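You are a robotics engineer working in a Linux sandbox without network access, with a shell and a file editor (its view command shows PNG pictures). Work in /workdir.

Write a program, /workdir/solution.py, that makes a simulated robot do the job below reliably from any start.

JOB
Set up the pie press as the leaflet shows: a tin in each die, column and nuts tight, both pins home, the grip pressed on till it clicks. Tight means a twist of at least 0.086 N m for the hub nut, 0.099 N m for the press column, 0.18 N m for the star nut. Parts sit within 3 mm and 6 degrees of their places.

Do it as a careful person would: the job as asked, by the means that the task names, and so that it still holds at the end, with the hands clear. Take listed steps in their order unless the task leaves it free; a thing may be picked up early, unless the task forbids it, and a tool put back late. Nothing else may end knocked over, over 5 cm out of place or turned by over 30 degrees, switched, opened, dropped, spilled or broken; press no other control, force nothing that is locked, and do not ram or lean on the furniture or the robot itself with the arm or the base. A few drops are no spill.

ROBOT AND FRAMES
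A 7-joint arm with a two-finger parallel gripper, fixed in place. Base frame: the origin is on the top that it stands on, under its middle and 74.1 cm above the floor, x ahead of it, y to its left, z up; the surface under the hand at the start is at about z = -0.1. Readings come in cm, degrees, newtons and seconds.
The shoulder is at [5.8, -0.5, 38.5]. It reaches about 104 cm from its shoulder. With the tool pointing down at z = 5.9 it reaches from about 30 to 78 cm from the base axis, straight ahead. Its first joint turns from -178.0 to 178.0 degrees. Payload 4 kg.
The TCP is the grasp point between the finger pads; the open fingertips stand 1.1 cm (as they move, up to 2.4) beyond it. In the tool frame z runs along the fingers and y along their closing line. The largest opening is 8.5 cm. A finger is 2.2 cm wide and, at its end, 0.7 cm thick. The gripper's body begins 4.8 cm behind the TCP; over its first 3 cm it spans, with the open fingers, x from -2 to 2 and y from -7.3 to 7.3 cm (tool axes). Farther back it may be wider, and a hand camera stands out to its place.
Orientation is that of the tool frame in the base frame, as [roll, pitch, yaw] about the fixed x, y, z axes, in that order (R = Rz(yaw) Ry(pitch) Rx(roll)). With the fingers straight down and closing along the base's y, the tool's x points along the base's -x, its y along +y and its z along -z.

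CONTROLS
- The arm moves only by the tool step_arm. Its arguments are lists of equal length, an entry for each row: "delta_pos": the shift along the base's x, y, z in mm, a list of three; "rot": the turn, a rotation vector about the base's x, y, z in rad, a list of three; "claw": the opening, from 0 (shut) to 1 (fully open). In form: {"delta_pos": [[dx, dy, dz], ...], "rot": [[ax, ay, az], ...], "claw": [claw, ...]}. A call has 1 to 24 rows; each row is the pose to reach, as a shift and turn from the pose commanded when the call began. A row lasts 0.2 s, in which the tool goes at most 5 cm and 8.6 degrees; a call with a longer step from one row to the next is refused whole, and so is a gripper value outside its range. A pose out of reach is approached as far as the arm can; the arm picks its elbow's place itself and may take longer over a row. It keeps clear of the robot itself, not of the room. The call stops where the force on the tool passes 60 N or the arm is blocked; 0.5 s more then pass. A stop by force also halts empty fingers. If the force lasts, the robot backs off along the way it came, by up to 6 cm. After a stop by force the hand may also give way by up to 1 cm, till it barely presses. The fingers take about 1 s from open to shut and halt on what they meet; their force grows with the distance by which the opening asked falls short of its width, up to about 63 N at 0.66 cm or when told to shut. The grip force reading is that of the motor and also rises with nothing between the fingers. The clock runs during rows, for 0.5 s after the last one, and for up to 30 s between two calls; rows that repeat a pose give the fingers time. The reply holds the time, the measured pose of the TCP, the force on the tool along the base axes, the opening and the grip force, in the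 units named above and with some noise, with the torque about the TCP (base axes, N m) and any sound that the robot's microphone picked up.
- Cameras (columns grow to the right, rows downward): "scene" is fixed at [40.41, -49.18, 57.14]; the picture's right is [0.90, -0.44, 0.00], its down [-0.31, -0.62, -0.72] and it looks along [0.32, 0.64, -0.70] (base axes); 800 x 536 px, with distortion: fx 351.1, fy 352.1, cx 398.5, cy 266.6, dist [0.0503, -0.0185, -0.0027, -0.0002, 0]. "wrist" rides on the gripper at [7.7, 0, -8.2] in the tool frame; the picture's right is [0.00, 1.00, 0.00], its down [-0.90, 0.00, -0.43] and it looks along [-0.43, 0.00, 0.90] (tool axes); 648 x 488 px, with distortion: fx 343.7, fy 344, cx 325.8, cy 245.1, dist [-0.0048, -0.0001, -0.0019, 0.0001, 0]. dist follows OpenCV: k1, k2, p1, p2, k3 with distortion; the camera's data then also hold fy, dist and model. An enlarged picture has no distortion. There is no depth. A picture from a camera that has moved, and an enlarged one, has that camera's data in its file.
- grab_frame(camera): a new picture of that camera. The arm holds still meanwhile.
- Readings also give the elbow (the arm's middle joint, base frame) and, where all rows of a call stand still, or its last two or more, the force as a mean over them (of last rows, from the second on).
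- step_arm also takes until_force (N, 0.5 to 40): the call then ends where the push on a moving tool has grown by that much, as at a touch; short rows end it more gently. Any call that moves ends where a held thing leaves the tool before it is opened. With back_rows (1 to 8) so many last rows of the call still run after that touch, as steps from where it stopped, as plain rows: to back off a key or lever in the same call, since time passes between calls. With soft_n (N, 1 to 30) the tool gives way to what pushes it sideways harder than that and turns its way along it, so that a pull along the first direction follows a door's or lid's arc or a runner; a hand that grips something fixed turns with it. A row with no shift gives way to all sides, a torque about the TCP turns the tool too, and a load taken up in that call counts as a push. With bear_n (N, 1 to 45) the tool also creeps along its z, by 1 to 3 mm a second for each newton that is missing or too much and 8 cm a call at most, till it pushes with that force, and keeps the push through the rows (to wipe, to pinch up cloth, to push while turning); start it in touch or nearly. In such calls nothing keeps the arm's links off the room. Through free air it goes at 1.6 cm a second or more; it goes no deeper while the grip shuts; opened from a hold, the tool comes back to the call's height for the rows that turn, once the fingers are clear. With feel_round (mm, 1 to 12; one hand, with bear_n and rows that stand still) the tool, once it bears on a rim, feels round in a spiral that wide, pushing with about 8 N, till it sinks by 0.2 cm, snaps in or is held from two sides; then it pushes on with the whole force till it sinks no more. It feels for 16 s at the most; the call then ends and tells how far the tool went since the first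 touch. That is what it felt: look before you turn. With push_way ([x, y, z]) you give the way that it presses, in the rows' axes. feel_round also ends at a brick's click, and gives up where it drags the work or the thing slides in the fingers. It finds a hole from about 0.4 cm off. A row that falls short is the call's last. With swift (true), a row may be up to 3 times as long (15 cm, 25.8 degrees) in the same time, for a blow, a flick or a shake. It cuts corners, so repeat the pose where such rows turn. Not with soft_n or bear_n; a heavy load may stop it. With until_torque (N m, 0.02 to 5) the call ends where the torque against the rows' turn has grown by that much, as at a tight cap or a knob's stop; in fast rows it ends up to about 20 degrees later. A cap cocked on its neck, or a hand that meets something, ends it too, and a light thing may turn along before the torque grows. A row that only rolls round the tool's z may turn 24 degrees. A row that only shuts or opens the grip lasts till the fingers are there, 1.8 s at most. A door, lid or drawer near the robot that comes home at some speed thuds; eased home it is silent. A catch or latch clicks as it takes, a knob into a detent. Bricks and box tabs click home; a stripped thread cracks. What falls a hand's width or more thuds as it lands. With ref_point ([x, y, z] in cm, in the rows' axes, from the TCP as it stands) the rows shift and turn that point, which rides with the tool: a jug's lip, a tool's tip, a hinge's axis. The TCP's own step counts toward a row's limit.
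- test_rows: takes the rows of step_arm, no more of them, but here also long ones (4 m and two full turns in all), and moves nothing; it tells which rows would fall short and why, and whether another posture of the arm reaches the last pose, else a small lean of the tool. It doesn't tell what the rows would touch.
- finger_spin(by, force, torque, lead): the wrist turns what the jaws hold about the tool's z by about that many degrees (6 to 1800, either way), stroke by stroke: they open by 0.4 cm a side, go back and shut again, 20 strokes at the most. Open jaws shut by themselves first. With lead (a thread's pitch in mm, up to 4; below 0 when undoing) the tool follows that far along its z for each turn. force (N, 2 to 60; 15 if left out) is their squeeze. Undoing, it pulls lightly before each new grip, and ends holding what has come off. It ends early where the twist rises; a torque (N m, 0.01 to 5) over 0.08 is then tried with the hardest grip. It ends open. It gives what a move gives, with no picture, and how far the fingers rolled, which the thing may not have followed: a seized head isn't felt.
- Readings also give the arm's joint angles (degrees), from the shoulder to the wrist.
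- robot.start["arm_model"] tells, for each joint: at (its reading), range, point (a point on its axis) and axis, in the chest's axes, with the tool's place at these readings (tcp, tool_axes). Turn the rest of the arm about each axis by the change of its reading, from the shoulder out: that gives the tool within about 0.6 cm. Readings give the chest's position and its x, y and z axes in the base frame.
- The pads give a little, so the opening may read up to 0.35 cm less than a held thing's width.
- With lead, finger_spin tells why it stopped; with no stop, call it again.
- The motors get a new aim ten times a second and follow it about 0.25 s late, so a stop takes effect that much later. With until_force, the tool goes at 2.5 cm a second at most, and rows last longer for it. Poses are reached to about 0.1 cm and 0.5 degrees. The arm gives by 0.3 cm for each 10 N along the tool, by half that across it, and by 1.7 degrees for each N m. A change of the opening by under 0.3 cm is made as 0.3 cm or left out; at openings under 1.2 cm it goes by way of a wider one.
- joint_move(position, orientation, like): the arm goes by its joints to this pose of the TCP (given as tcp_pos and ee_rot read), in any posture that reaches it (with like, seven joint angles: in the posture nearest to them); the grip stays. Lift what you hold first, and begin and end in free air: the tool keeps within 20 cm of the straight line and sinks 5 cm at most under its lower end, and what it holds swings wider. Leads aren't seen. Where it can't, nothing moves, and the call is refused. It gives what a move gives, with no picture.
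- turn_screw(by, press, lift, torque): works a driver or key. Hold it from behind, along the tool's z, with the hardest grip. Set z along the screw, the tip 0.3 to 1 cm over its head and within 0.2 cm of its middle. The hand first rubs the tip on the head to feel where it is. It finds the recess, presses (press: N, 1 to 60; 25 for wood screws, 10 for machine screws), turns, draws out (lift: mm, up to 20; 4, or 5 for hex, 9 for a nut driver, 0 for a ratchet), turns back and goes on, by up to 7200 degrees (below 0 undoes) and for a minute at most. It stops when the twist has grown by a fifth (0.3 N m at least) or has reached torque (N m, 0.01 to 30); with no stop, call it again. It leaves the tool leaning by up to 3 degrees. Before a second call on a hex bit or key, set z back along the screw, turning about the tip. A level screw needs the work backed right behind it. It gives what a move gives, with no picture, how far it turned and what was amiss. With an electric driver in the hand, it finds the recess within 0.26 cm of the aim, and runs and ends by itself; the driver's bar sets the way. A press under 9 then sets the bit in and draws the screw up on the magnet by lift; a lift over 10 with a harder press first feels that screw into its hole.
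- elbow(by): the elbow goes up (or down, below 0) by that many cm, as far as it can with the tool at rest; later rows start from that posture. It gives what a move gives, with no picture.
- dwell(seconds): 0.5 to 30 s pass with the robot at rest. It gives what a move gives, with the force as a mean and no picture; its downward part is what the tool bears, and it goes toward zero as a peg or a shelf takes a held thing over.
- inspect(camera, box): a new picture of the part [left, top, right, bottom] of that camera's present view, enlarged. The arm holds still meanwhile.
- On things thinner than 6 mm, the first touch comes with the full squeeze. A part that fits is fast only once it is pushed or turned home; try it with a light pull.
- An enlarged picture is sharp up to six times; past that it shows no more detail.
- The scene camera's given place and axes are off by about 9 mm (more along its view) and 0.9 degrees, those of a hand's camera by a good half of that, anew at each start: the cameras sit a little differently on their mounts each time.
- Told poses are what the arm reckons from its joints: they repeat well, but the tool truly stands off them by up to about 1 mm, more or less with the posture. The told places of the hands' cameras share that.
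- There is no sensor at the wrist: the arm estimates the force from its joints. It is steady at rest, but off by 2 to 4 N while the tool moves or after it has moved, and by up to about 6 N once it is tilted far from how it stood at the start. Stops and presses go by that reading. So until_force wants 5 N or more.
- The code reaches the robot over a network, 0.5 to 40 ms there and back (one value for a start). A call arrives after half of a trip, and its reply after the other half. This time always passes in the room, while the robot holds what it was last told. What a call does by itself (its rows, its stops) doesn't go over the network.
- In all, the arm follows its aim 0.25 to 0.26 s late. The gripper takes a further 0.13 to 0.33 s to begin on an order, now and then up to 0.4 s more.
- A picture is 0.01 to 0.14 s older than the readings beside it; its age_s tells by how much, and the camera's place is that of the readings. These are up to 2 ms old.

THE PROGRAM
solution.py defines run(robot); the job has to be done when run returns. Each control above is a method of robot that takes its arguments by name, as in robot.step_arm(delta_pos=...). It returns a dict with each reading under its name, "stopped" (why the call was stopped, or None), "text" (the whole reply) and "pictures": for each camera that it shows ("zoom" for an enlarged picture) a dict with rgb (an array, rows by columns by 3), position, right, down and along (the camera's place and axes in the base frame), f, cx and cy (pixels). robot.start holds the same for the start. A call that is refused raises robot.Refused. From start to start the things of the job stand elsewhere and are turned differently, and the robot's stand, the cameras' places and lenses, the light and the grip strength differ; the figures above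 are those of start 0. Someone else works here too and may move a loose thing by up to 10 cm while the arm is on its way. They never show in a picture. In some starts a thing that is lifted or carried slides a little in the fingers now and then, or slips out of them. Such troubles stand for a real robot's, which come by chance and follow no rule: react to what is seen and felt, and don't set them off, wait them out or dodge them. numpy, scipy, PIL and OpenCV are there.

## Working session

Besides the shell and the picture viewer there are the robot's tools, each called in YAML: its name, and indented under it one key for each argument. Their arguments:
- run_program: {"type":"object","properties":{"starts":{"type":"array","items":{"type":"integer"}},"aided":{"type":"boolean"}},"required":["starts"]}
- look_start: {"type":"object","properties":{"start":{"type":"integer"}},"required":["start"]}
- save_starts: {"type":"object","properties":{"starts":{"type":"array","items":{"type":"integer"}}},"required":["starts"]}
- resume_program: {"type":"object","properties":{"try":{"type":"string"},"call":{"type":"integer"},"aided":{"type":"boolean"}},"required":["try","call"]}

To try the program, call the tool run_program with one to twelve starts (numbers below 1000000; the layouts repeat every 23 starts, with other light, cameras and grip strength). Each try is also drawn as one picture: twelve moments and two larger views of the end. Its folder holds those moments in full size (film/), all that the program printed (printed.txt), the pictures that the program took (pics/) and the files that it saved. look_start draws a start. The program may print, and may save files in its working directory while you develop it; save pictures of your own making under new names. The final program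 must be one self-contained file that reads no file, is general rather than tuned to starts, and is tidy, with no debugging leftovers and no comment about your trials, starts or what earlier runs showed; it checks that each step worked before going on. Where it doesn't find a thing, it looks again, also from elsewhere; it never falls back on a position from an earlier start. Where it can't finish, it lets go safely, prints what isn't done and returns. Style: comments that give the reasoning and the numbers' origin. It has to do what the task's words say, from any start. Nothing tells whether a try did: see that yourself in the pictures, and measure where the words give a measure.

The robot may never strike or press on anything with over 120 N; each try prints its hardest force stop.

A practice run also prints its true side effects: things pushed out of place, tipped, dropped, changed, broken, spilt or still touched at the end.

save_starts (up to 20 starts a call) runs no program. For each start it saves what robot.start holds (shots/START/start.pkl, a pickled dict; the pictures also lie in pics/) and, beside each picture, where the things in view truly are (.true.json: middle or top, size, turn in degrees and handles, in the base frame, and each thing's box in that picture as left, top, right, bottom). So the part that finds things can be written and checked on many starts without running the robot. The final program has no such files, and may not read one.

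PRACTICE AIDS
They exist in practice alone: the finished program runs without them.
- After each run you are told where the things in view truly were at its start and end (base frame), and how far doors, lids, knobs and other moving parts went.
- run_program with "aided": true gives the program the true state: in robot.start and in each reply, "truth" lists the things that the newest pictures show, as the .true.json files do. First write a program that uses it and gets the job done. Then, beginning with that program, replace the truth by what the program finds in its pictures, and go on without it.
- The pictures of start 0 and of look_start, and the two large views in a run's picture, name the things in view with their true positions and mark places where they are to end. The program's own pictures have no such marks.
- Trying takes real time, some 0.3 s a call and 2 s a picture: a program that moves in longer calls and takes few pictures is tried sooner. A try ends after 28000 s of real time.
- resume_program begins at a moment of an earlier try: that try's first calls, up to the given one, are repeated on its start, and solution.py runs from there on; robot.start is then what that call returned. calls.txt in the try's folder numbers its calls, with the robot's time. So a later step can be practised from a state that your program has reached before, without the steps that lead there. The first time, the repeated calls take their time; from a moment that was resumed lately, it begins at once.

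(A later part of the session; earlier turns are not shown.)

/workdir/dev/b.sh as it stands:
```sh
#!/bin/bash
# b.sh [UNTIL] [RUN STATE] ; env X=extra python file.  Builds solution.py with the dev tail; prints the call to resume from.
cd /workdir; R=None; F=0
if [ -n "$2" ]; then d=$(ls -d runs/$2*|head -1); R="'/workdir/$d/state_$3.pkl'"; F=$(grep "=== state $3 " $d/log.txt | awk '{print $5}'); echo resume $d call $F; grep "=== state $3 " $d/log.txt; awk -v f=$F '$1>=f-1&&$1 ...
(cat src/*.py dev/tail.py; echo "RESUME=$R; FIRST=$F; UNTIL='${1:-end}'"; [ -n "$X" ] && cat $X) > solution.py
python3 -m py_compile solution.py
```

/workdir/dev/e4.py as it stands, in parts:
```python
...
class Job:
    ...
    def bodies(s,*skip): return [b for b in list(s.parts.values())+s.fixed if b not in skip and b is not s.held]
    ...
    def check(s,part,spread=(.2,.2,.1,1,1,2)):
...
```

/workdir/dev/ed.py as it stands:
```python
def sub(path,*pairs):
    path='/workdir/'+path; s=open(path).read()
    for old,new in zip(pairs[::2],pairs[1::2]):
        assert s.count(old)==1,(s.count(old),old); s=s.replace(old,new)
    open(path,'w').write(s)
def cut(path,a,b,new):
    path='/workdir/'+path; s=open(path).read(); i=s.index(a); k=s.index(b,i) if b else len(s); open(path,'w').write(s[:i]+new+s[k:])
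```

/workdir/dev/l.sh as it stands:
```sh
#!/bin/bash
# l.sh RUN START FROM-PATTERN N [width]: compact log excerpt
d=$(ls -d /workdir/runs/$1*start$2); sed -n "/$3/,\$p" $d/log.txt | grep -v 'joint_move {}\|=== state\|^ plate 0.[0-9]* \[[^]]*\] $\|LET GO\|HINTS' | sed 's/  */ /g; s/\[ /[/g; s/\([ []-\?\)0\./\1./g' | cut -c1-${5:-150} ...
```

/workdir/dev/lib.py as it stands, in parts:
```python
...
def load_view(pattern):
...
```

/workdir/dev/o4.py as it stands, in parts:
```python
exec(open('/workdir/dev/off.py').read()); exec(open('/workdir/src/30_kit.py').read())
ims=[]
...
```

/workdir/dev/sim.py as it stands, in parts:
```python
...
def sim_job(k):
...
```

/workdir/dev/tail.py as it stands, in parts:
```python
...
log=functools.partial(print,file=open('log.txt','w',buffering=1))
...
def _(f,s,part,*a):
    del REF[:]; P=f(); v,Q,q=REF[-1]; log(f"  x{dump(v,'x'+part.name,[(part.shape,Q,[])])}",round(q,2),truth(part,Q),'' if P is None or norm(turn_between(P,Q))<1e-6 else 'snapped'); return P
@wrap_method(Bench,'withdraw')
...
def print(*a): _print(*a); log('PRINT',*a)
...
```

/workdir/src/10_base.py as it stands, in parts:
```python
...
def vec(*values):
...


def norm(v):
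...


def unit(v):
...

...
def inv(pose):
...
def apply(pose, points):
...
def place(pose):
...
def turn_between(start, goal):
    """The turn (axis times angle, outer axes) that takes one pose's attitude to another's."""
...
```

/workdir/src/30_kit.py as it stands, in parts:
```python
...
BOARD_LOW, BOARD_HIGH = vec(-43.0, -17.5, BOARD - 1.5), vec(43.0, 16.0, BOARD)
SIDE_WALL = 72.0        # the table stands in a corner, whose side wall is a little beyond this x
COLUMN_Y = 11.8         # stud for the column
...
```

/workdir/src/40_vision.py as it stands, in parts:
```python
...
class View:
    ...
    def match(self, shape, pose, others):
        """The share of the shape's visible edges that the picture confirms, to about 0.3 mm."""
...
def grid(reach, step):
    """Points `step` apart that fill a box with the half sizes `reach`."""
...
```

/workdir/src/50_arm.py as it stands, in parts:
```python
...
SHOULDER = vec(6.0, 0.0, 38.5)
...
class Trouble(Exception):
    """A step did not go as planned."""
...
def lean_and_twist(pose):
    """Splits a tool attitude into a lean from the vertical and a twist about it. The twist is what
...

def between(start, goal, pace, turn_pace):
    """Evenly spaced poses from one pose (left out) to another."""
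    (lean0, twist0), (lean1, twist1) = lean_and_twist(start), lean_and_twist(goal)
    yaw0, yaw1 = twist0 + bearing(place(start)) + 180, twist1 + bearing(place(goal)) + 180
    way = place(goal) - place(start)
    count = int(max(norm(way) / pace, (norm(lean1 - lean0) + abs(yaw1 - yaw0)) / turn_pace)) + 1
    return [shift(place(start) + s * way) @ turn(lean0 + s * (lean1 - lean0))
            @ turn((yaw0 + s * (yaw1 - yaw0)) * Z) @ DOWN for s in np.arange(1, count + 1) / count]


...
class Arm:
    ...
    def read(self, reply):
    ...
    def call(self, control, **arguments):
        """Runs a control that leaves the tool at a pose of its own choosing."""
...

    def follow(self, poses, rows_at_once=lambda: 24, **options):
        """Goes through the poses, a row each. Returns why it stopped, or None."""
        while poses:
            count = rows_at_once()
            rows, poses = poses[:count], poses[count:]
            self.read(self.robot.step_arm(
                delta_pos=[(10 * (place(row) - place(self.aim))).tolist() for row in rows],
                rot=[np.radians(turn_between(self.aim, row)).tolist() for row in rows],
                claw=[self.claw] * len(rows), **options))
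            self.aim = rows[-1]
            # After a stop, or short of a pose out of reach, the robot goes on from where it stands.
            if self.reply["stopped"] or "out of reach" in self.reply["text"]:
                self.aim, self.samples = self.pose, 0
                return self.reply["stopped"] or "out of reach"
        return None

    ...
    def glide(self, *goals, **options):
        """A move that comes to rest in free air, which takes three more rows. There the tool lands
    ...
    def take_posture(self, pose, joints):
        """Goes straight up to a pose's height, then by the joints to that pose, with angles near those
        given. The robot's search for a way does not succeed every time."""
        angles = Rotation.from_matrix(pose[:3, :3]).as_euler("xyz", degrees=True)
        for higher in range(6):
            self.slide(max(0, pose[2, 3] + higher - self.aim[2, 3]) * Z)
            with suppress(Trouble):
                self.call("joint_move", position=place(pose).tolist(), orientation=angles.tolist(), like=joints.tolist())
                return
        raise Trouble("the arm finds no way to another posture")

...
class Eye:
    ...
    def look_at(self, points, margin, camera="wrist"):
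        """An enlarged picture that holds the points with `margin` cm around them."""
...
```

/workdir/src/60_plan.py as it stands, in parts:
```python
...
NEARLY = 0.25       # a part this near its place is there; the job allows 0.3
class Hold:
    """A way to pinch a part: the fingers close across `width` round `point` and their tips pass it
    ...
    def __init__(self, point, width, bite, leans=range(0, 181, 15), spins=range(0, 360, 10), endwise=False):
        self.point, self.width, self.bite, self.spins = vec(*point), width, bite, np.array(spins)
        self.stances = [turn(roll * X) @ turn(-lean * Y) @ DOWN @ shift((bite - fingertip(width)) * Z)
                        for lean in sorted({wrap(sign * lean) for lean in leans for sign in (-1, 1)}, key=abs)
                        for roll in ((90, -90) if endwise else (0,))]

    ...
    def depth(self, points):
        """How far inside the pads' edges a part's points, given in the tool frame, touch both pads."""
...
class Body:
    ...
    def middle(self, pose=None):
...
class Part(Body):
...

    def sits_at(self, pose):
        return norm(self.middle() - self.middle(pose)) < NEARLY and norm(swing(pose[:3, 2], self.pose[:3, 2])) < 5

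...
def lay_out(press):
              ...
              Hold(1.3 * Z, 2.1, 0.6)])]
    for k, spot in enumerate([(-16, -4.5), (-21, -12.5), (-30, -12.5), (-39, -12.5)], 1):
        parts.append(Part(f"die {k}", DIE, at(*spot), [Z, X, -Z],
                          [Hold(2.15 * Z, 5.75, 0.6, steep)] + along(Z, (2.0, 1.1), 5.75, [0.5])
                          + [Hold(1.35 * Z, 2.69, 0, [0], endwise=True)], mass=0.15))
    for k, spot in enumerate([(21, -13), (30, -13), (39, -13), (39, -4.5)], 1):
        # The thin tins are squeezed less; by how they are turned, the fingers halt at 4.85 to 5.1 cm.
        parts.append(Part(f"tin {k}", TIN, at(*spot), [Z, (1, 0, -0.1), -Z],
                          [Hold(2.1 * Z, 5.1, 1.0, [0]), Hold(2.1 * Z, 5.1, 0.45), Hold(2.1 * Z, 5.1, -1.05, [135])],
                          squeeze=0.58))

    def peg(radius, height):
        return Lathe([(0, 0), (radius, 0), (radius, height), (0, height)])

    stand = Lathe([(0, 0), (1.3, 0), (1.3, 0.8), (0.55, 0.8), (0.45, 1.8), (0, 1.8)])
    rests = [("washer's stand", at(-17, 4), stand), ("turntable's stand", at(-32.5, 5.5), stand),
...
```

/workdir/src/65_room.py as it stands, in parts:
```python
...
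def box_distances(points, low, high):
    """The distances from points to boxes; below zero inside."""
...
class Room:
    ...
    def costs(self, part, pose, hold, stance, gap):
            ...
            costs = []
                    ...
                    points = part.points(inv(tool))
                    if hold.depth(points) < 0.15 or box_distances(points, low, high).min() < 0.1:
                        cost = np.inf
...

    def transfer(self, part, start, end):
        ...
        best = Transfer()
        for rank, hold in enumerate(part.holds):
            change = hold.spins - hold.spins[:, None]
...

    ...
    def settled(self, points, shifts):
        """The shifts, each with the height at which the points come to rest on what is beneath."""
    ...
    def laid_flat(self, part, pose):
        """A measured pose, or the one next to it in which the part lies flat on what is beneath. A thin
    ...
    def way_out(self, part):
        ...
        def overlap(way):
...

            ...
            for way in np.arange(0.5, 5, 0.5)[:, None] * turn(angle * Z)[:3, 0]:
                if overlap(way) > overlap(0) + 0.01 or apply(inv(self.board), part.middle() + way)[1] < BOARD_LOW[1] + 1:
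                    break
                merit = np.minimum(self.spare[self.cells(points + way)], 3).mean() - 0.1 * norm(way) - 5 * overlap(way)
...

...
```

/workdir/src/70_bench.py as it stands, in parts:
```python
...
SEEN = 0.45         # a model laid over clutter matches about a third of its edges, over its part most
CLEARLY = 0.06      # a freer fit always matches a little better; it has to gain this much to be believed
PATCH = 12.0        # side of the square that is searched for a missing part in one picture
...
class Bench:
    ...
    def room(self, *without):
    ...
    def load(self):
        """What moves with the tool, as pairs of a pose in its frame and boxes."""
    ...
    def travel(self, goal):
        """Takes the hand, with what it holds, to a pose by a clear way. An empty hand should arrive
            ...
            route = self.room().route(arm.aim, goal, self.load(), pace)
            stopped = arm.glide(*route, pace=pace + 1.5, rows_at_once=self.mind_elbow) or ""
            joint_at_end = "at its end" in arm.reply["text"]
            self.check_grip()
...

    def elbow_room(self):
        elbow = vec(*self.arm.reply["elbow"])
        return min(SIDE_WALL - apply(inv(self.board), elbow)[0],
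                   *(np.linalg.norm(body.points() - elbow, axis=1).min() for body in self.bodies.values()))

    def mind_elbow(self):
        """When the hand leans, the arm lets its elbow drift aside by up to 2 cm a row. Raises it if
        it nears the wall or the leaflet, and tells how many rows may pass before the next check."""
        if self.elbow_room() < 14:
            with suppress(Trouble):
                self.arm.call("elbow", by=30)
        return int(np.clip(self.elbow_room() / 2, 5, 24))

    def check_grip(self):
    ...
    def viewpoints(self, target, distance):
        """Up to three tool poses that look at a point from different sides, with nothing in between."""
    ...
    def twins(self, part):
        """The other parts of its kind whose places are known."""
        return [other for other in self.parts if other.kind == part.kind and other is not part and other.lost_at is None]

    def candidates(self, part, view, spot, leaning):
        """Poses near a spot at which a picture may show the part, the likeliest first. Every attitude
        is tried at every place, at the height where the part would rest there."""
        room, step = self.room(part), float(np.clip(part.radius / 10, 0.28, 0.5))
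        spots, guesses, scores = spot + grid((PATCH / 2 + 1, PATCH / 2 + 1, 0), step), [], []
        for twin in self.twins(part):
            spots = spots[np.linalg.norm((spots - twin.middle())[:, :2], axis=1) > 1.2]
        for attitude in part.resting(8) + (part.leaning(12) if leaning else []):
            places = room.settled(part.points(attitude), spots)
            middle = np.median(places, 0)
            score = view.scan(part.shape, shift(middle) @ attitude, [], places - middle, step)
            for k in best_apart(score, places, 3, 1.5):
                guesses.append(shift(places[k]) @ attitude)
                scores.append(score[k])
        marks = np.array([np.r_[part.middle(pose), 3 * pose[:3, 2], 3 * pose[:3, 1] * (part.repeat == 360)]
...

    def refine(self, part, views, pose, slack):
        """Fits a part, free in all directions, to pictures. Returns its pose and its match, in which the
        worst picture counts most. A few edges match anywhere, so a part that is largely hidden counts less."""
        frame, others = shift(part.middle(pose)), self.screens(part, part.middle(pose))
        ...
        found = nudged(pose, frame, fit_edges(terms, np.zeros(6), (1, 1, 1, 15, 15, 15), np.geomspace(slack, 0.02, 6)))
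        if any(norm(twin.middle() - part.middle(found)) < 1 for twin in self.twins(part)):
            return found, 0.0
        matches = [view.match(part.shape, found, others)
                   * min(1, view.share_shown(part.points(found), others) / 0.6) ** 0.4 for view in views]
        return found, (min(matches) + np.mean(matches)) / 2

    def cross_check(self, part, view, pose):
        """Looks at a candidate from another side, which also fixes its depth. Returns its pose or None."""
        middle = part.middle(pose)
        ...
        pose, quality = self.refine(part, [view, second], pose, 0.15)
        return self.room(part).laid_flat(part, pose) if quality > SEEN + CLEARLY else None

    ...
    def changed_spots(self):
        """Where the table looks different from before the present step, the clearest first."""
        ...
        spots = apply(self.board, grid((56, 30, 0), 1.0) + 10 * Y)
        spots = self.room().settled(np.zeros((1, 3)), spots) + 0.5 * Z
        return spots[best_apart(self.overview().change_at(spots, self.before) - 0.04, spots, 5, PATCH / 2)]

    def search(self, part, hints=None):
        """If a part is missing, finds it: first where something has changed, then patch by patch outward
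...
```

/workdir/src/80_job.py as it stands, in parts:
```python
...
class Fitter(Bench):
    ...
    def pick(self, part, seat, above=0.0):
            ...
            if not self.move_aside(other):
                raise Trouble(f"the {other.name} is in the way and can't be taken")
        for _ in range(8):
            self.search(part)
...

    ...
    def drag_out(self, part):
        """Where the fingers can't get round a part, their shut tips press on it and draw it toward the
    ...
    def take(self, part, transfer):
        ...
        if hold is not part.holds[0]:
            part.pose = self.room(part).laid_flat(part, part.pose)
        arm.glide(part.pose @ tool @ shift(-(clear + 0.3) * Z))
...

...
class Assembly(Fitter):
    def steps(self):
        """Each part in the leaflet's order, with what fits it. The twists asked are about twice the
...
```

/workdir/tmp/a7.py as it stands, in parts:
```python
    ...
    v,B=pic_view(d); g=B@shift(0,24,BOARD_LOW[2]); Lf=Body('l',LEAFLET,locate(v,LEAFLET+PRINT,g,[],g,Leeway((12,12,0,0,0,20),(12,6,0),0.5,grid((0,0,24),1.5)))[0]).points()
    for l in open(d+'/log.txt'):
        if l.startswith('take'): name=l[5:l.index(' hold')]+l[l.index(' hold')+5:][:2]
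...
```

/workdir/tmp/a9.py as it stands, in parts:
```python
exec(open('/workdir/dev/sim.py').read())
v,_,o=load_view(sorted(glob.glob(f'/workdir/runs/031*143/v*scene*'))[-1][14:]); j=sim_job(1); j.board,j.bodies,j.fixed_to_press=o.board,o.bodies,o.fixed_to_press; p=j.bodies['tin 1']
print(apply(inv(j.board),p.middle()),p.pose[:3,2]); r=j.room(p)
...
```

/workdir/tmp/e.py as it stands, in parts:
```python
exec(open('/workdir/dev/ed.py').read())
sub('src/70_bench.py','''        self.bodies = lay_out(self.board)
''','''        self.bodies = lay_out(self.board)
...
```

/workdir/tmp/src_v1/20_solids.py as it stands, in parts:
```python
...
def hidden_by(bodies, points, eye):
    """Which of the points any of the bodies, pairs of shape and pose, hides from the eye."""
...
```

```bash
cd /workdir && python3 - <<'E'
exec(open('dev/ed.py').read())
sub('src/30_kit.py',"SIDE_WALL = 72.0        # the table stands in a corner, whose side wall is a little beyond this x",
"SIDE_WALL, BACK_WALL = 72.0, 42.0       # the table stands in a corner; the arm's joints have room up to this x and y")
sub('src/50_arm.py','''    def follow(self, poses, rows_at_once=lambda: 24, **options):
        """Goes through the poses, a row each. Returns why it stopped, or None."""
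        while poses:
            count = rows_at_once()
''','''    def follow(self, poses, watch=None, **options):
        """Goes through the poses, a row each. Returns why it stopped, or None. A `watch` runs before
        each call and tells how many rows may go by till the next."""
        while poses:
            count = watch() if watch else 24
''','''def between(start, goal, pace, turn_pace):''','''def side_lean(pose):
    """How far the tool leans out of the upright plane through the shoulder."""
    return abs(lean_and_twist(pose)[0] @ unit((place(pose) - SHOULDER) * (X + Y)))


def between(start, goal, pace, turn_pace):''',
'''                self.call("joint_move", position=place(pose).tolist(), orientation=angles.tolist(), like=joints.tolist())''',
'''                self.call("joint_move", position=place(pose).tolist(), orientation=angles.tolist(),
                          like=joints.tolist())''')
sub('src/70_bench.py','''            stopped = arm.glide(*route, pace=pace + 1.5, rows_at_once=self.mind_elbow) or ""
''','''            watch = self.mind_elbow if max(map(side_lean, [arm.aim, *route])) > 22 else None
            stopped = arm.glide(*route, pace=pace + 1.5, watch=watch) or ""
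''','''        return min(SIDE_WALL - apply(inv(self.board), elbow)[0],
                   *(np.linalg.norm(body.points() - elbow, axis=1).min() for body in self.bodies.values()))
''','''        x, y, _ = apply(inv(self.board), elbow)
        return min(SIDE_WALL - x, BACK_WALL - y,
                   *(np.linalg.norm(body.points() - elbow, axis=1).min() for body in self.bodies.values()))
''','''        """When the hand leans, the arm lets its elbow drift aside by up to 2 cm a row. Raises it if
        it nears the wall or the leaflet, and tells how many rows may pass before the next check."""
        if self.elbow_room() < 14:
            with suppress(Trouble):
                self.arm.call("elbow", by=30)
        return int(np.clip(self.elbow_room() / 2, 5, 24))
''','''        """When the hand leans aside, the arm lets its elbow swing out by up to 4 cm a row. Raises it
        if it nears a wall or the leaflet, and tells how many rows may go by before the next check."""
        if self.elbow_room() < 15:
            with suppress(Trouble):
                self.arm.call("elbow", by=30)
        return max(3, int(self.elbow_room() / 4))
''')
sub('src/60_plan.py',"Hold(2.1 * Z, 5.1, -1.05, [135])","Hold(0.5 * Z, 5.1, 1.1, [135])",
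"""self.spins = vec(*point), width, bite, np.array(spins)
""","""self.spins = vec(*point), width, bite, np.array(spins)
        self.endwise = endwise
""",'''    def sits_at(self, pose):''','''    def holds_for(self, pose):
        """The holds by which it can be left at a pose. A pad over its end keeps a round part out of its seat."""
        seating = self.seat is not None and norm(place(pose) - place(self.seat)) < 2
        return [hold for hold in self.holds if not (seating and hold.endwise and self.repeat < 360)]

    def sits_at(self, pose):''')
sub('src/65_room.py',"for rank, hold in enumerate(part.holds):","for rank, hold in enumerate(part.holds_for(end)):",
"""                if overlap(way) > overlap(0) + 0.01 or apply(inv(self.board), part.middle() + way)[1] < BOARD_LOW[1] + 1:
""","""                at_edge = apply(inv(self.board), part.middle() + way)[1] < BOARD_LOW[1] + 1
                if at_edge or overlap(way) > overlap(0) + 0.01:
""")
sub('src/80_job.py','''                raise Trouble(f"the {other.name} is in the way and can't be taken")
''','''                self.drag_out(other)
                self.search(other)
''')
sub('src/70_bench.py','''        return [other for other in self.parts if other.kind == part.kind and other is not part and other.lost_at is None]
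''','''        return [other for other in self.parts
                if other.kind == part.kind and other is not part and other.lost_at is None]

    def is_occupied(self, part, pose):
        """Whether a part at a pose would lie in one of its kind, or so deep in the press that a good
        share of it could be seen from no side. Then it was the other thing that matched."""
        points, press = part.points(pose)[::3], [self.bodies[name] for name in self.fixed_to_press]
        count, sides = len(points), [pose[:3, 2], X + Z, Y + Z, Z - X, Z - Y]
        for side in sides:
            points = points[hidden_by([(body.shape, body.pose) for body in press], points, place(pose) + 50 * side)]
        return len(points) > 0.2 * count or any(norm(twin.middle() - part.middle(pose)) < 1 for twin in self.twins(part))

    def ground(self, *without):
        """What a fallen part can come to lie on; it slides off the leaflet."""
        return self.room(self.bodies.get("leaflet"), *without)
''','''        room, step = self.room(part), float(np.clip''','''        room, step = self.ground(part), float(np.clip''',
'''        if any(norm(twin.middle() - part.middle(found)) < 1 for twin in self.twins(part)):
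''','''        if self.is_occupied(part, found):
''','''which also fixes its depth. Returns its pose or None."""''','''which also fixes its depth. Returns pose and match."""''',
'''        return self.room(part).laid_flat(part, pose) if quality > SEEN + CLEARLY else None''','''        return self.ground(part).laid_flat(part, pose), quality''',
'''        spots = self.room().settled(''','''        spots = self.ground().settled(''')
cut('src/70_bench.py','    def search(self, part',None,'''    def sightings(self, part, hints):
        """Looks for a missing part: first where something has changed, then patch by patch outward from
        where it was lost. Near there it may lean on something or be hidden from one side."""
        last = part.middle(part.lost_at)
        spots = last * (X + Y) + self.press[2, 3] * Z + grid((4 * PATCH, 4 * PATCH, 0), PATCH)
        spots = list(spots[box_distances(apply(inv(self.board), spots), BOARD_LOW, BOARD_HIGH + 5 * Y) < 6])
        spots += [] if part.seat is None else [part.middle(part.seat)]
        ranked = [(0.2 * k, hint) for k, hint in enumerate(hints)]
        ranked += [(0.3 + norm((spot - last)[:2]) / PATCH, spot) for spot in spots]
        looks = sorted((rank + side, k, side) for k, (rank, _) in enumerate(ranked) for side in range(3))
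        for _, k, side in looks[:40]:
            rank, spot = ranked[k]
            with suppress(Trouble):
                for viewpoint in self.viewpoints(spot, 22 + part.radius)[side:side + 1]:
                    self.travel(viewpoint)
                    view = self.eye.look_at([spot], 0.7 * PATCH + part.radius)
                    for pose in self.candidates(part, view, spot, leaning=rank < 1.8):
                        yield self.cross_check(part, view, pose)

    def search(self, part, hints=None):
        """If a part is missing, finds it. Clutter can pass for a small part, so a weak match is
        believed only when further looks bring no better one."""
        if part.lost_at is None:
            return
        best = None, SEEN + CLEARLY
        for count, found in enumerate(self.sightings(part, self.changed_spots() if hints is None else hints)):
            best = max(best, found, key=lambda pair: pair[1])
            if best[0] is not None and best[1] > CERTAIN - 0.005 * count:
                break
        if best[0] is None:
            raise Trouble(f"the {part.name} is not to be found")
        part.pose, part.lost_at = best[0], None
''')
sub('src/70_bench.py','''CLEARLY = 0.06''','''CERTAIN = 0.6       # clutter does not match this well from two sides
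CLEARLY = 0.06''')
sub('src/80_job.py',"part.pose = self.room(part).laid_flat","part.pose = self.ground(part).laid_flat")
E
cat > tmp/a10.py <<'E'
exec(open('/workdir/dev/sim.py').read())
import re
# is_occupied on all accepted finds
n=0
for d in sorted(glob.glob('/workdir/runs/03[01]*')):
    L=open(d+'/log.txt').read().split('\n')
    for i,l in enumerate(L):
        if l.startswith(' FOUND') and L[i-1].startswith('  x'):
            k=int(L[i-1].split()[0][1:]); name=re.match(r' FOUND ([a-z 1-4]+) \[',l)[1]
            d_,poses,st=pickle.load(open(glob.glob(f'{d}/v{k:03d}_*')[0],'rb'))
            if n==0: j=sim_job(1)
            n+=1; j.fixed_to_press=st['fixed']
            for m,p in st['poses'].items(): j.bodies[m].pose=p
            for m,q in st['marks'].items(): j.bodies[m].lost_at=q[0]
            t=time.time(); o=j.is_occupied(j.bodies[name],poses[0]); t=time.time()-t
            if o: print(d[-12:],re.sub(' +',' ',l)[:130],L[i-1].split()[1])
print(n,t)
v,_,o=load_view(sorted(glob.glob(f'/workdir/runs/031*143/v*scene*'))[-1][14:]); j=sim_job(1); j.board,j.bodies,j.fixed_to_press=o.board,o.bodies,o.fixed_to_press; p=j.bodies['tin 1']; p.lost_at=None
dict(j.steps())['tin 1'](p); print(j.out)
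E
python3 tmp/a10.py
```

```text
030_start136  FOUND washer [ 7.31 -2.24 0.12] ax[ 0. -0. 1.] T[-0.02 -0.01 0.02] tilt 180 yaw -156.0 0.71
030_start136  FOUND lever [8.12 9.37 0.66] ax[0. 0.01 1. ] T[-0.01 -0.05 0.09] tilt 90 yaw 98.0 0.83
030_start140  FOUND lever [ 9.85 2.28 -1.18] ax[ 0.21 -0.02 0.98] T[0.13 0.02 0.12] tilt 90 yaw 139.0 0.73
030_start142  FOUND index pin [29.67 -5.57 -0.25] ax[ 1. 0.03 -0.01] T[-14.07 0.54 0.56] tilt 180 yaw 59.0 0.56
030_start144  FOUND washer [-2.53 0.64 0.12] ax[-0.02 0.02 1. ] T[-0.02 0.03 0.09] tilt 0 yaw 142.0 0.86
030_start145  FOUND index pin [ 4.73 -5.12 1.11] ax[-0.11 -0.09 0.99] T[ 0.03 -0.02 0.01] tilt 8 yaw -154.0 0.69
030_start147  FOUND washer [-7.88 1.94 0.12] ax[-0. -0. 1.] T[ 0.01 -0.05 -0.02] tilt 0 yaw 136.0 0.78
030_start147  FOUND index pin [29.65 -5.44 -0.16] ax[ 1. 0.04 -0.01] T[ 37.04 -49.02 -76.33] tilt 90 yaw -150.0 0.66
030_start147  FOUND index pin [12.08 1.41 -0.97] ax[-0.1 -0.99 0.01] T[ 54.6 -55.87 -75.52] tilt 90 yaw -150.0 0.62
031_start136  FOUND hub nut [-2.54 1.36 2.2 ] ax[-0. -0. 1.]  0.62
031_start136  FOUND lever [-3.43 -0.7 3.81] ax[-0.01 0.03 1. ] T[-0.03 0.02 -0.06] tilt 90 yaw -83.0 0.81
031_start141  FOUND hub nut [-0.05 -0.01 3.21] ax[-0.08 0.1 0.99]  0.56
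031_start141  FOUND hub nut [-0.01 -0.03 3.17] ax[-0.11 0.13 0.99]  0.52
031_start141  FOUND hub nut [-0.09 0.08 3.15] ax[ 0.03 -0.09 1. ]  0.54
031_start141  FOUND hub nut [-0.12 0.11 3.15] ax[ 0.03 -0.06 1. ]  0.54
031_start143  FOUND index pin [6.36 1.84 1.46] ax[-0.43 -0.82 -0.39] T[ 0.01 -0.04 -0.03] tilt 113 yaw -90.0 0.81
031_start147  FOUND washer [-6.04 1.23 0.12] ax[-0. -0. 1.] T[-0.04 -0.02 -0.02] tilt 0 yaw 142.0 0.81
342 0.01738262176513672Traceback (most recent call last):
  File "/workdir/tmp/a10.py", line 19, in <module>
    dict(j.steps())['tin 1'](p); print(j.out)
    ~~~~~~~~~~~~~~~~~~~~~~~~^^^
  File "<string>", line 1869, in put
  File "<string>", line 1615, in pick
Trouble: the tin 1 can't be taken as it lies
```

```bash
cd /workdir && python3 - <<'E'
exec(open('dev/ed.py').read())
cut('src/70_bench.py','    def is_occupied(','    def ground(','''    def is_occupied(self, part, pose):
        """Whether a part at a pose would lie in one of its kind, or so deep in the press that a good
        share of it could be seen from no side. Then it was the other thing that matched."""
        press = [(body.shape, body.pose) for body in map(self.bodies.get, self.fixed_to_press)]
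        buried = part.points(pose) + NEARLY * Z
        for side in (pose[:3, 2], Z + X, Z + Y, Z - X, Z - Y):
            buried = buried[hidden_by(press, buried, place(pose) + 50 * side)]
        return (len(buried) > 0.25 * len(part.cloud)
                or any(norm(twin.middle() - part.middle(pose)) < 1 for twin in self.twins(part)))

''')
s=open('tmp/a10.py').read().split("v,_,o=load")[0]; open('tmp/a10.py','w').write(s)
E
python3 tmp/a10.py;  python3 tmp/a9.py | tr -d "'" | tail -2
```

```text
030_start142  FOUND index pin [29.67 -5.57 -0.25] ax[ 1. 0.03 -0.01] T[-14.07 0.54 0.56] tilt 180 yaw 59.0 0.56
030_start145  FOUND index pin [ 4.73 -5.12 1.11] ax[-0.11 -0.09 0.99] T[ 0.03 -0.02 0.01] tilt 8 yaw -154.0 0.69
030_start147  FOUND index pin [29.65 -5.44 -0.16] ax[ 1. 0.04 -0.01] T[ 37.04 -49.02 -76.33] tilt 90 yaw -150.0 0.66
030_start147  FOUND index pin [12.08 1.41 -0.97] ax[-0.1 -0.99 0.01] T[ 54.6 -55.87 -75.52] tilt 90 yaw -150.0 0.62
031_start141  FOUND hub nut [-0.05 -0.01 3.21] ax[-0.08 0.1 0.99]  0.56
031_start141  FOUND hub nut [-0.01 -0.03 3.17] ax[-0.11 0.13 0.99]  0.52
031_start141  FOUND hub nut [-0.09 0.08 3.15] ax[ 0.03 -0.09 1. ]  0.54
031_start141  FOUND hub nut [-0.12 0.11 3.15] ax[ 0.03 -0.06 1. ]  0.54
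031_start143  FOUND index pin [6.36 1.84 1.46] ax[-0.43 -0.82 -0.39] T[ 0.01 -0.04 -0.03] tilt 113 yaw -90.0 0.81
342 0.019010066986083984
2 135 depth 0.11 gap 0.29 inf [-, -, -, -, -, -, -, -, -, -]
2 135 depth 0.11 gap 0.37 inf [-, -, -, -, -, -, -, -, -, -]
```

```bash
cd /workdir && python3 - <<'E'
exec(open('dev/ed.py').read())
sub('src/65_room.py',"hold.depth(points) < 0.15 or","hold.depth(points) < 0.1 or")
sub('src/70_bench.py',"len(buried) > 0.25 * len","len(buried) > 0.4 * len")
E
cat > tmp/a11.py <<'E'
exec(open('/workdir/dev/sim.py').read())
v,_,o=load_view(sorted(glob.glob(f'/workdir/runs/031*143/v*scene*'))[-1][14:]); j=sim_job(1); j.board,j.bodies,j.fixed_to_press=o.board,o.bodies,o.fixed_to_press; p=j.bodies['tin 1']; p.lost_at=None
dict(j.steps())['tin 1'](p); print(j.out)
E
python3 tmp/a10.py | cut -c1-60 & python3 tmp/a11.py; wait; grep '=== state' runs/031_start143/log.txt | sed -n '20,26p'; grep -n '=== state\|NOTE inj\|PRINT' runs/031_start139/log.txt | grep -A3 'drop head'; grep '=== state\|NOTE inj\|PRINT' runs/031_start138/log.txt | grep -A8 'drop lever'
```

```text
030_start142  FOUND index pin [29.67 -5.57 -0.25] ax[ 1. 0.0
030_start147  FOUND index pin [29.65 -5.44 -0.16] ax[ 1. 0.0
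030_start147  FOUND index pin [12.08 1.41 -0.97] ax[-0.1 -0.
342 0.018980979919433594
['tin 1:h2 l45>39 t51 c16', 'tin 1:h1 l51>45 t64 c17']
=== state die3 call 582 t 1348.9 real 1573
=== state die4 call 614 t 1407.5 real 1643
=== state c635 call 635 t 1436.8 real 1668
=== state c668 call 668 t 1528.4 real 1842
=== state c688 call 688 t 1593.3 real 1982
=== state c708 call 708 t 1657.0 real 2127
=== state c728 call 728 t 1729.5 real 2313
241:NOTE injected drop head row 7
242:PRINT Setback at the head: the head is not in the fingers.
247:=== state c522 call 522 t 1128.2 real 1312
262:PRINT Setback at the head: the hand did not arrive (stopped in row 5: the arm was blocked (upper arm on something outside); the commanded pose is now the measured one).
NOTE injected drop lever row 10
PRINT Setback at the lever: the lever is not in the fingers.
=== state c710 call 710 t 1516.7 real 2146
PRINT Setback at the lever: the lever is not in the fingers.
=== state c757 call 757 t 1642.5 real 2427
PRINT Setback at the lever: the hand did not arrive (out of reach).
=== state c831 call 831 t 1809.6 real 2689
PRINT Setback at the lever: the hand did not arrive (stopped in row 20: the arm was blocked (forearm on something outside); the commanded pose is now the measured one).
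=== state c852 call 852 t 1853.4 real 2719
```

```bash
cd /workdir && python3 - <<'E'
exec(open('dev/ed.py').read())
cut('src/70_bench.py','    def is_occupied(','    def ground(','''    def share_buried(self, part, pose):
        """The share of a part at a pose that would lie so deep in the press as to show from no side."""
        press = [(body.shape, body.pose) for body in map(self.bodies.get, self.fixed_to_press)]
        buried = part.points(pose) + NEARLY * Z
        for side in (pose[:3, 2], Z + X, Z + Y, Z - X, Z - Y):
            buried = buried[hidden_by(press, buried, place(pose) + 50 * side)]
        return len(buried) / len(part.cloud)

''')
sub('src/70_bench.py','''        if self.is_occupied(part, found):
''','''        if any(norm(twin.middle() - part.middle(found)) < 1 for twin in self.twins(part)):
''','''        return found, (min(matches) + np.mean(matches)) / 2
''','''        return found, (min(matches) + np.mean(matches)) / 2 - 0.3 * self.share_buried(part, found)
''','''        worst picture counts most. A few edges match anywhere, so a part that is largely hidden counts less."""''',
'''        worst picture counts most. A few edges match anywhere, so a part that is largely hidden counts less,
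        and where it would lie within another thing, that thing's edges have matched."""''')
E
dev/b.sh 'tin 1' 031_start143 c668
```

```text
resume runs/031_start143 call 668
=== state c668 call 668 t 1528.4 real 1842
667 1527.4 s inspect
668 1528.4 s step_arm
669 1528.4 s inspect
```

```bash
cd /workdir && cat > tmp/multi.py <<'E'
_run2=run
def run(robot):
    global RESUME,FIRST,UNTIL
    t,d,FIRST,UNTIL=min([(1528.4,'031_start143',668,'tin 1'),(1128.2,'031_start139',522,'head'),(1853.4,'031_start138',852,'lever')],key=lambda c:abs(c[0]-robot.start['t']))
    RESUME=f'/workdir/runs/{d}/state_c{FIRST}.pkl'; _run2(robot)
E
X=tmp/multi.py dev/b.sh
```

```text
(no output)
```

resume_program:
  try: "031_start143"
  call: 668
  aided: true

```text
start 143: the program ran to its end; ended at 1556 s after 21 calls; force stops 0; side effects: none; picture: runs/032_start143/film.png
truly, at the start (base frame, cm): thrust washer middle [74.2, -10.5, 1.7], turned 140.0 degrees; turntable middle [85.1, -21.6, 3.3], turned 140.0 degrees; index pin middle [61.3, 21.7, 3.1], turned 140.0 degrees; pie die middle [101.6, -11.9, 2.1], turned 140.0 degrees; pie tin middle [42.1, 38.4, 1.9], turned 140.0 degrees; pie die middle [94.7, -6.2, 2.1], turned 140.0 degrees; pie tin middle [49.0, 32.7, 1.9], turned 140.0 degrees; pie die middle [87.8, -0.4, 2.1], turned 140.0 degrees; pie tin middle [55.9, 26.9, 1.9], turned 140.0 degrees; pie die middle [78.8, -3.3, 2.1], turned 140.0 degrees; pie tin middle [36.6, 31.9, 1.9], turned 140.0 degrees; column sleeve middle [38.3, 9.7, 3.8], turned 140.0 degrees; press punch middle [31.2, 25.4, 5.6], turned 140.0 degrees; press head middle [34.8, 17.2, 4.0], turned 140.0 degrees; press lever middle [51.1, 12.6, 2.3], turned 140.0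 degrees; pivot pin middle [44.7, 26.5, 2.4], turned 30.0 degrees
truly, at the end (base frame, cm): turntable middle [63.7, 3.5, 4.6], turned 140.0 degrees; index pin middle [63.1, 10.4, 3.5], turned -116.0 degrees; pie die middle [59.6, 7.0, 4.3], turned 139.0 degrees; pie tin middle [42.1, 38.4, 1.9], turned 140.0 degrees; pie die middle [67.2, 7.6, 4.3], turned 18.0 degrees; pie tin middle [49.0, 32.7, 1.9], turned 140.0 degrees; pie die middle [67.8, -0.1, 4.3], turned 100.0 degrees; pie tin middle [36.6, 31.9, 1.9], turned 140.0 degrees; press punch middle [31.2, 25.4, 5.6], turned 140.0 degrees; press head middle [34.8, 17.2, 4.0], turned 140.0 degrees; pivot pin middle [44.6, 26.4, 2.3], turned 51.0 degrees; hub nut middle [63.7, 3.5, 7.3], turned 75.0 degrees; star nut middle [26.4, 19.6, 1.7], turned 140.0 degrees; wooden prep board middle [64.3, 4.2, 1.3], turned 140.0 degrees; press base middle [62.1, 1.5, 4.2], turned 140.0 degrees
CRASH ).as_rotvec(degrees=True)
                                               ~~~~~^^^^^^^^
TypeError: tuple indices must be integers or slices, not tuple
```

resume_program:
  try: "031_start139"
  call: 522
  aided: true

```text
start 139: the program ran to its end; ended at 1188 s after 25 calls; force stops 0; side effects: none; picture: runs/033_start139/film.png
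truly, at the start (base frame, cm): thrust washer middle [73.1, -12.1, 1.6], turned 142.0 degrees; turntable middle [84.4, -22.8, 3.2], turned 142.0 degrees; index pin middle [59.2, 19.7, 3.0], turned 142.0 degrees; pie die middle [100.6, -12.6, 2.0], turned 142.0 degrees; pie tin middle [39.5, 35.9, 1.8], turned 142.0 degrees; pie die middle [93.5, -7.1, 2.0], turned 142.0 degrees; pie tin middle [46.6, 30.3, 1.8], turned 142.0 degrees; pie die middle [86.4, -1.5, 2.0], turned 142.0 degrees; pie tin middle [53.6, 24.8, 1.8], turned 142.0 degrees; pie die middle [77.5, -4.7, 2.0], turned 142.0 degrees; pie tin middle [34.2, 29.2, 1.8], turned 142.0 degrees; column sleeve middle [36.6, 7.0, 3.7], turned 142.0 degrees; press punch middle [29.0, 22.5, 5.5], turned 142.0 degrees; press head middle [32.8, 14.4, 3.9], turned 142.0 degrees; press lever middle [49.3, 10.3, 2.2], turned 142.0 degrees; pivot pin middle [42.5, 24.0, 2.3], turned 32.0 degrees
truly, at the end (base frame, cm): turntable middle [62.2, 1.6, 4.5], turned 142.0 degrees; index pin middle [61.4, 8.5, 3.5], turned 142.0 degrees; pie die middle [58.0, 4.9, 4.2], turned 142.0 degrees; pie tin middle [65.5, 5.9, 5.2], turned 114.0 degrees; pie die middle [65.6, 5.8, 4.2], turned 81.0 degrees; pie tin middle [66.5, -1.8, 5.1], turned 83.0 degrees; pie die middle [66.5, -1.8, 4.2], turned 104.0 degrees; pie tin middle [58.8, -2.7, 5.1], turned 100.0 degrees; pie die middle [58.9, -2.7, 4.2], turned 79.0 degrees; pie tin middle [57.9, 5.0, 5.1], turned 83.0 degrees; column sleeve middle [54.9, -7.8, 6.3], turned 120.0 degrees; press punch middle [58.8, -2.7, 9.0], turned 109.0 degrees; press head middle [40.3, 6.8, 2.6], turned -170.0 degrees; press lever middle [49.3, 10.3, 2.2], turned 143.0 degrees; pivot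 pin middle [42.4, 23.9, 2.2], turned 53.0 degrees; hub nut middle [62.2, 1.6, 7.2], turned 162.0 degrees
CRASH ).as_rotvec(degrees=True)
                                               ~~~~~^^^^^^^^
TypeError: tuple indices must be integers or slices, not tuple
```

resume_program:
  try: "031_start138"
  call: 852
  aided: true

```text
start 138: the program ran to its end; ended at 1934 s after 55 calls; force stops 0; side effects: none; picture: runs/034_start138/film.png
truly, at the start (base frame, cm): thrust washer middle [70.9, -26.1, 2.3], turned 130.0 degrees; turntable middle [79.7, -38.9, 3.9], turned 130.0 degrees; index pin middle [63.8, 7.9, 3.7], turned 130.0 degrees; pie die middle [97.7, -32.2, 2.7], turned 130.0 degrees; pie tin middle [47.7, 27.7, 2.5], turned 130.0 degrees; pie die middle [91.9, -25.4, 2.7], turned 130.0 degrees; pie tin middle [53.5, 20.8, 2.5], turned 130.0 degrees; pie die middle [86.1, -18.5, 2.7], turned 130.0 degrees; pie tin middle [59.4, 13.9, 2.5], turned 130.0 degrees; pie die middle [76.7, -19.8, 2.7], turned 130.0 degrees; pie tin middle [41.2, 22.2, 2.5], turned 130.0 degrees; column sleeve middle [39.0, 0.0, 4.5], turned 130.0 degrees; press punch middle [34.8, 16.7, 6.2], turned 130.0 degrees; press head middle [36.9, 8.0, 4.6], turned 130.0 degrees; press lever middle [52.2, 0.6, 2.9], turned 130.0 degrees; pivot pin middle [48.3, 15.4, 3.0], turned 20.0 degrees
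truly, at the end (base frame, cm): turntable middle [63.0, -10.5, 5.2], turned 130.0 degrees; index pin middle [63.6, -3.5, 4.2], turned 116.0 degrees; pie die middle [59.6, -6.4, 4.9], turned 129.0 degrees; pie tin middle [67.1, -7.0, 5.9], turned 96.0 degrees; pie die middle [67.2, -7.1, 4.9], turned 71.0 degrees; pie tin middle [66.5, -14.6, 5.8], turned 73.0 degrees; pie die middle [66.5, -14.7, 4.9], turned -128.0 degrees; pie tin middle [59.0, -14.1, 5.8], turned 81.0 degrees; pie die middle [58.9, -14.0, 4.9], turned 55.0 degrees; pie tin middle [59.6, -6.4, 5.9], turned 69.0 degrees; column sleeve middle [54.0, -18.1, 7.1], turned 111.0 degrees; press punch middle [59.0, -14.2, 9.8], turned 110.0 degrees; press head middle [56.4, -16.3, 13.3], turned 127.0 degrees; press lever middle [59.2, -14.0, 15.3], turned -51.0 degrees; pivot pin middle [48.2, 15.4, 3.0], turned 41.0 degrees; hub nut middle [63.0, -10.5, 8.0], turned 151.0 degrees
```

```bash
cd /workdir && python3 - <<'E'
exec(open('dev/ed.py').read())
sub('dev/tail.py',"'' if P is None or norm(turn_between(P,Q))<1e-6","'' if norm(turn_between(P[0],Q))<1e-6")
E
X=tmp/multi.py dev/b.sh; dev/l.sh 034 138 'take' 24 170 | grep 'elbow\|take\|NOTE'
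```

```text
take lever hold 1 lean 75 twist -63 cost 11.8 load .72 call 863
 !call 868 elbow {'out of reach, approached as far as the arm can': 'row 1'} [60.7, 57.8, 37.6, 114.8, 63.9, 21.1, -118.8] [24.11, 30.91, 60.49]
 !call 870 elbow {'out of reach, approached as far as the arm can': 'row 1'} [55.3, 60.1, 17.0, 108.2, 73.0, 47.1, -143.0] [27.29, 29.7, 59.3]
 !call 872 elbow {'out of reach, approached as far as the arm can': 'row 1'} [60.3, 69.2, 12.4, 96.8, 69.1, 64.9, -157.6] [25.98, 33.89, 53.3]
 !call 874 elbow {'out of reach, approached as far as the arm can': 'row 1'} [62.3, 81.2, 13.0, 86.8, 65.8, 67.5, -163.1] [25.81, 36.61, 44.68]
 !call 882 elbow {'out of reach, approached as far as the arm can': 'row 1'} [52.8, 77.7, 4.6, 87.2, 73.6, 74.4, -163.9] [31.3, 32.41, 47.41]
```

resume_program:
  try: "031_start143"
  call: 668
  aided: true

```text
start 143: the program ran to its end; ended at 1736 s after 114 calls; force stops 0; side effects: none; picture: runs/035_start143/film.png
truly, at the start (base frame, cm): thrust washer middle [74.2, -10.5, 1.7], turned 140.0 degrees; turntable middle [85.1, -21.6, 3.3], turned 140.0 degrees; index pin middle [61.3, 21.7, 3.1], turned 140.0 degrees; pie die middle [101.6, -11.9, 2.1], turned 140.0 degrees; pie tin middle [42.1, 38.4, 1.9], turned 140.0 degrees; pie die middle [94.7, -6.2, 2.1], turned 140.0 degrees; pie tin middle [49.0, 32.7, 1.9], turned 140.0 degrees; pie die middle [87.8, -0.4, 2.1], turned 140.0 degrees; pie tin middle [55.9, 26.9, 1.9], turned 140.0 degrees; pie die middle [78.8, -3.3, 2.1], turned 140.0 degrees; pie tin middle [36.6, 31.9, 1.9], turned 140.0 degrees; column sleeve middle [38.3, 9.7, 3.8], turned 140.0 degrees; press punch middle [31.2, 25.4, 5.6], turned 140.0 degrees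; press head middle [34.8, 17.2, 4.0], turned 140.0 degrees; press lever middle [51.1, 12.6, 2.3], turned 140.0 degrees; pivot pin middle [44.7, 26.5, 2.4], turned 30.0 degrees
truly, at the end (base frame, cm): turntable middle [63.7, 3.5, 4.6], turned 140.0 degrees; index pin middle [63.1, 10.4, 3.5], turned -116.0 degrees; pie die middle [59.6, 6.9, 4.3], turned 139.0 degrees; pie tin middle [42.1, 38.4, 1.9], turned 140.0 degrees; pie die middle [67.2, 7.6, 4.3], turned 18.0 degrees; pie tin middle [49.0, 32.7, 1.9], turned 140.0 degrees; pie die middle [67.8, -0.1, 4.3], turned 100.0 degrees; pie tin middle [60.2, -0.7, 5.2], turned 143.0 degrees; pie die middle [60.3, -0.6, 4.3], turned -41.0 degrees; pie tin middle [36.6, 31.9, 1.9], turned 140.0 degrees; column sleeve middle [56.1, -5.6, 6.5], turned -150.0 degrees; press punch middle [31.2, 25.4, 5.6], turned 140.0 degrees; press head middle [34.8, 17.2, 4.0], turned 140.0 degrees; press lever middle [81.4, -3.4, 1.5], turned 90.0 degrees; pivot pin middle [44.6, 26.4, 2.3], turned 51.0 degrees; hub nut middle [63.7, 3.5, 7.3], turned 75.0 degrees
```

resume_program:
  try: "031_start139"
  call: 522
  aided: true

```text
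start 139: the program ran to its end; ended at 1349 s after 85 calls; force stops 0; side effects: none; picture: runs/036_start139/film.png
truly, at the start (base frame, cm): thrust washer middle [73.1, -12.1, 1.6], turned 142.0 degrees; turntable middle [84.4, -22.8, 3.2], turned 142.0 degrees; index pin middle [59.2, 19.7, 3.0], turned 142.0 degrees; pie die middle [100.6, -12.6, 2.0], turned 142.0 degrees; pie tin middle [39.5, 35.9, 1.8], turned 142.0 degrees; pie die middle [93.5, -7.1, 2.0], turned 142.0 degrees; pie tin middle [46.6, 30.3, 1.8], turned 142.0 degrees; pie die middle [86.4, -1.5, 2.0], turned 142.0 degrees; pie tin middle [53.6, 24.8, 1.8], turned 142.0 degrees; pie die middle [77.5, -4.7, 2.0], turned 142.0 degrees; pie tin middle [34.2, 29.2, 1.8], turned 142.0 degrees; column sleeve middle [36.6, 7.0, 3.7], turned 142.0 degrees; press punch middle [29.0, 22.5, 5.5], turned 142.0 degrees; press head middle [32.8, 14.4, 3.9], turned 142.0 degrees; press lever middle [49.3, 10.3, 2.2], turned 142.0 degrees; pivot pin middle [42.5, 24.0, 2.3], turned 32.0 degrees
truly, at the end (base frame, cm): turntable middle [62.2, 1.6, 4.5], turned 142.0 degrees; index pin middle [61.4, 8.5, 3.5], turned 142.0 degrees; pie die middle [58.0, 4.9, 4.2], turned 142.0 degrees; pie tin middle [65.5, 5.9, 5.2], turned 114.0 degrees; pie die middle [65.6, 5.8, 4.2], turned 81.0 degrees; pie tin middle [66.5, -1.8, 5.1], turned 83.0 degrees; pie die middle [66.5, -1.8, 4.2], turned 104.0 degrees; pie tin middle [58.8, -2.7, 5.1], turned 100.0 degrees; pie die middle [58.9, -2.7, 4.2], turned 79.0 degrees; pie tin middle [57.9, 5.0, 5.1], turned 83.0 degrees; column sleeve middle [54.9, -7.8, 6.3], turned 120.0 degrees; press punch middle [58.8, -2.7, 9.0], turned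 109.0 degrees; press head middle [56.8, -5.3, 12.6], turned 142.0 degrees; press lever middle [49.3, 10.3, 2.2], turned 143.0 degrees; pivot pin middle [42.4, 23.9, 2.2], turned 53.0 degrees; hub nut middle [62.2, 1.6, 7.2], turned 162.0 degrees
```

```bash
cd /workdir && dev/b.sh && cp -r src old/src_037 && tail -1 solution.py
```

```text
RESUME=None; FIRST=0; UNTIL='end'
```

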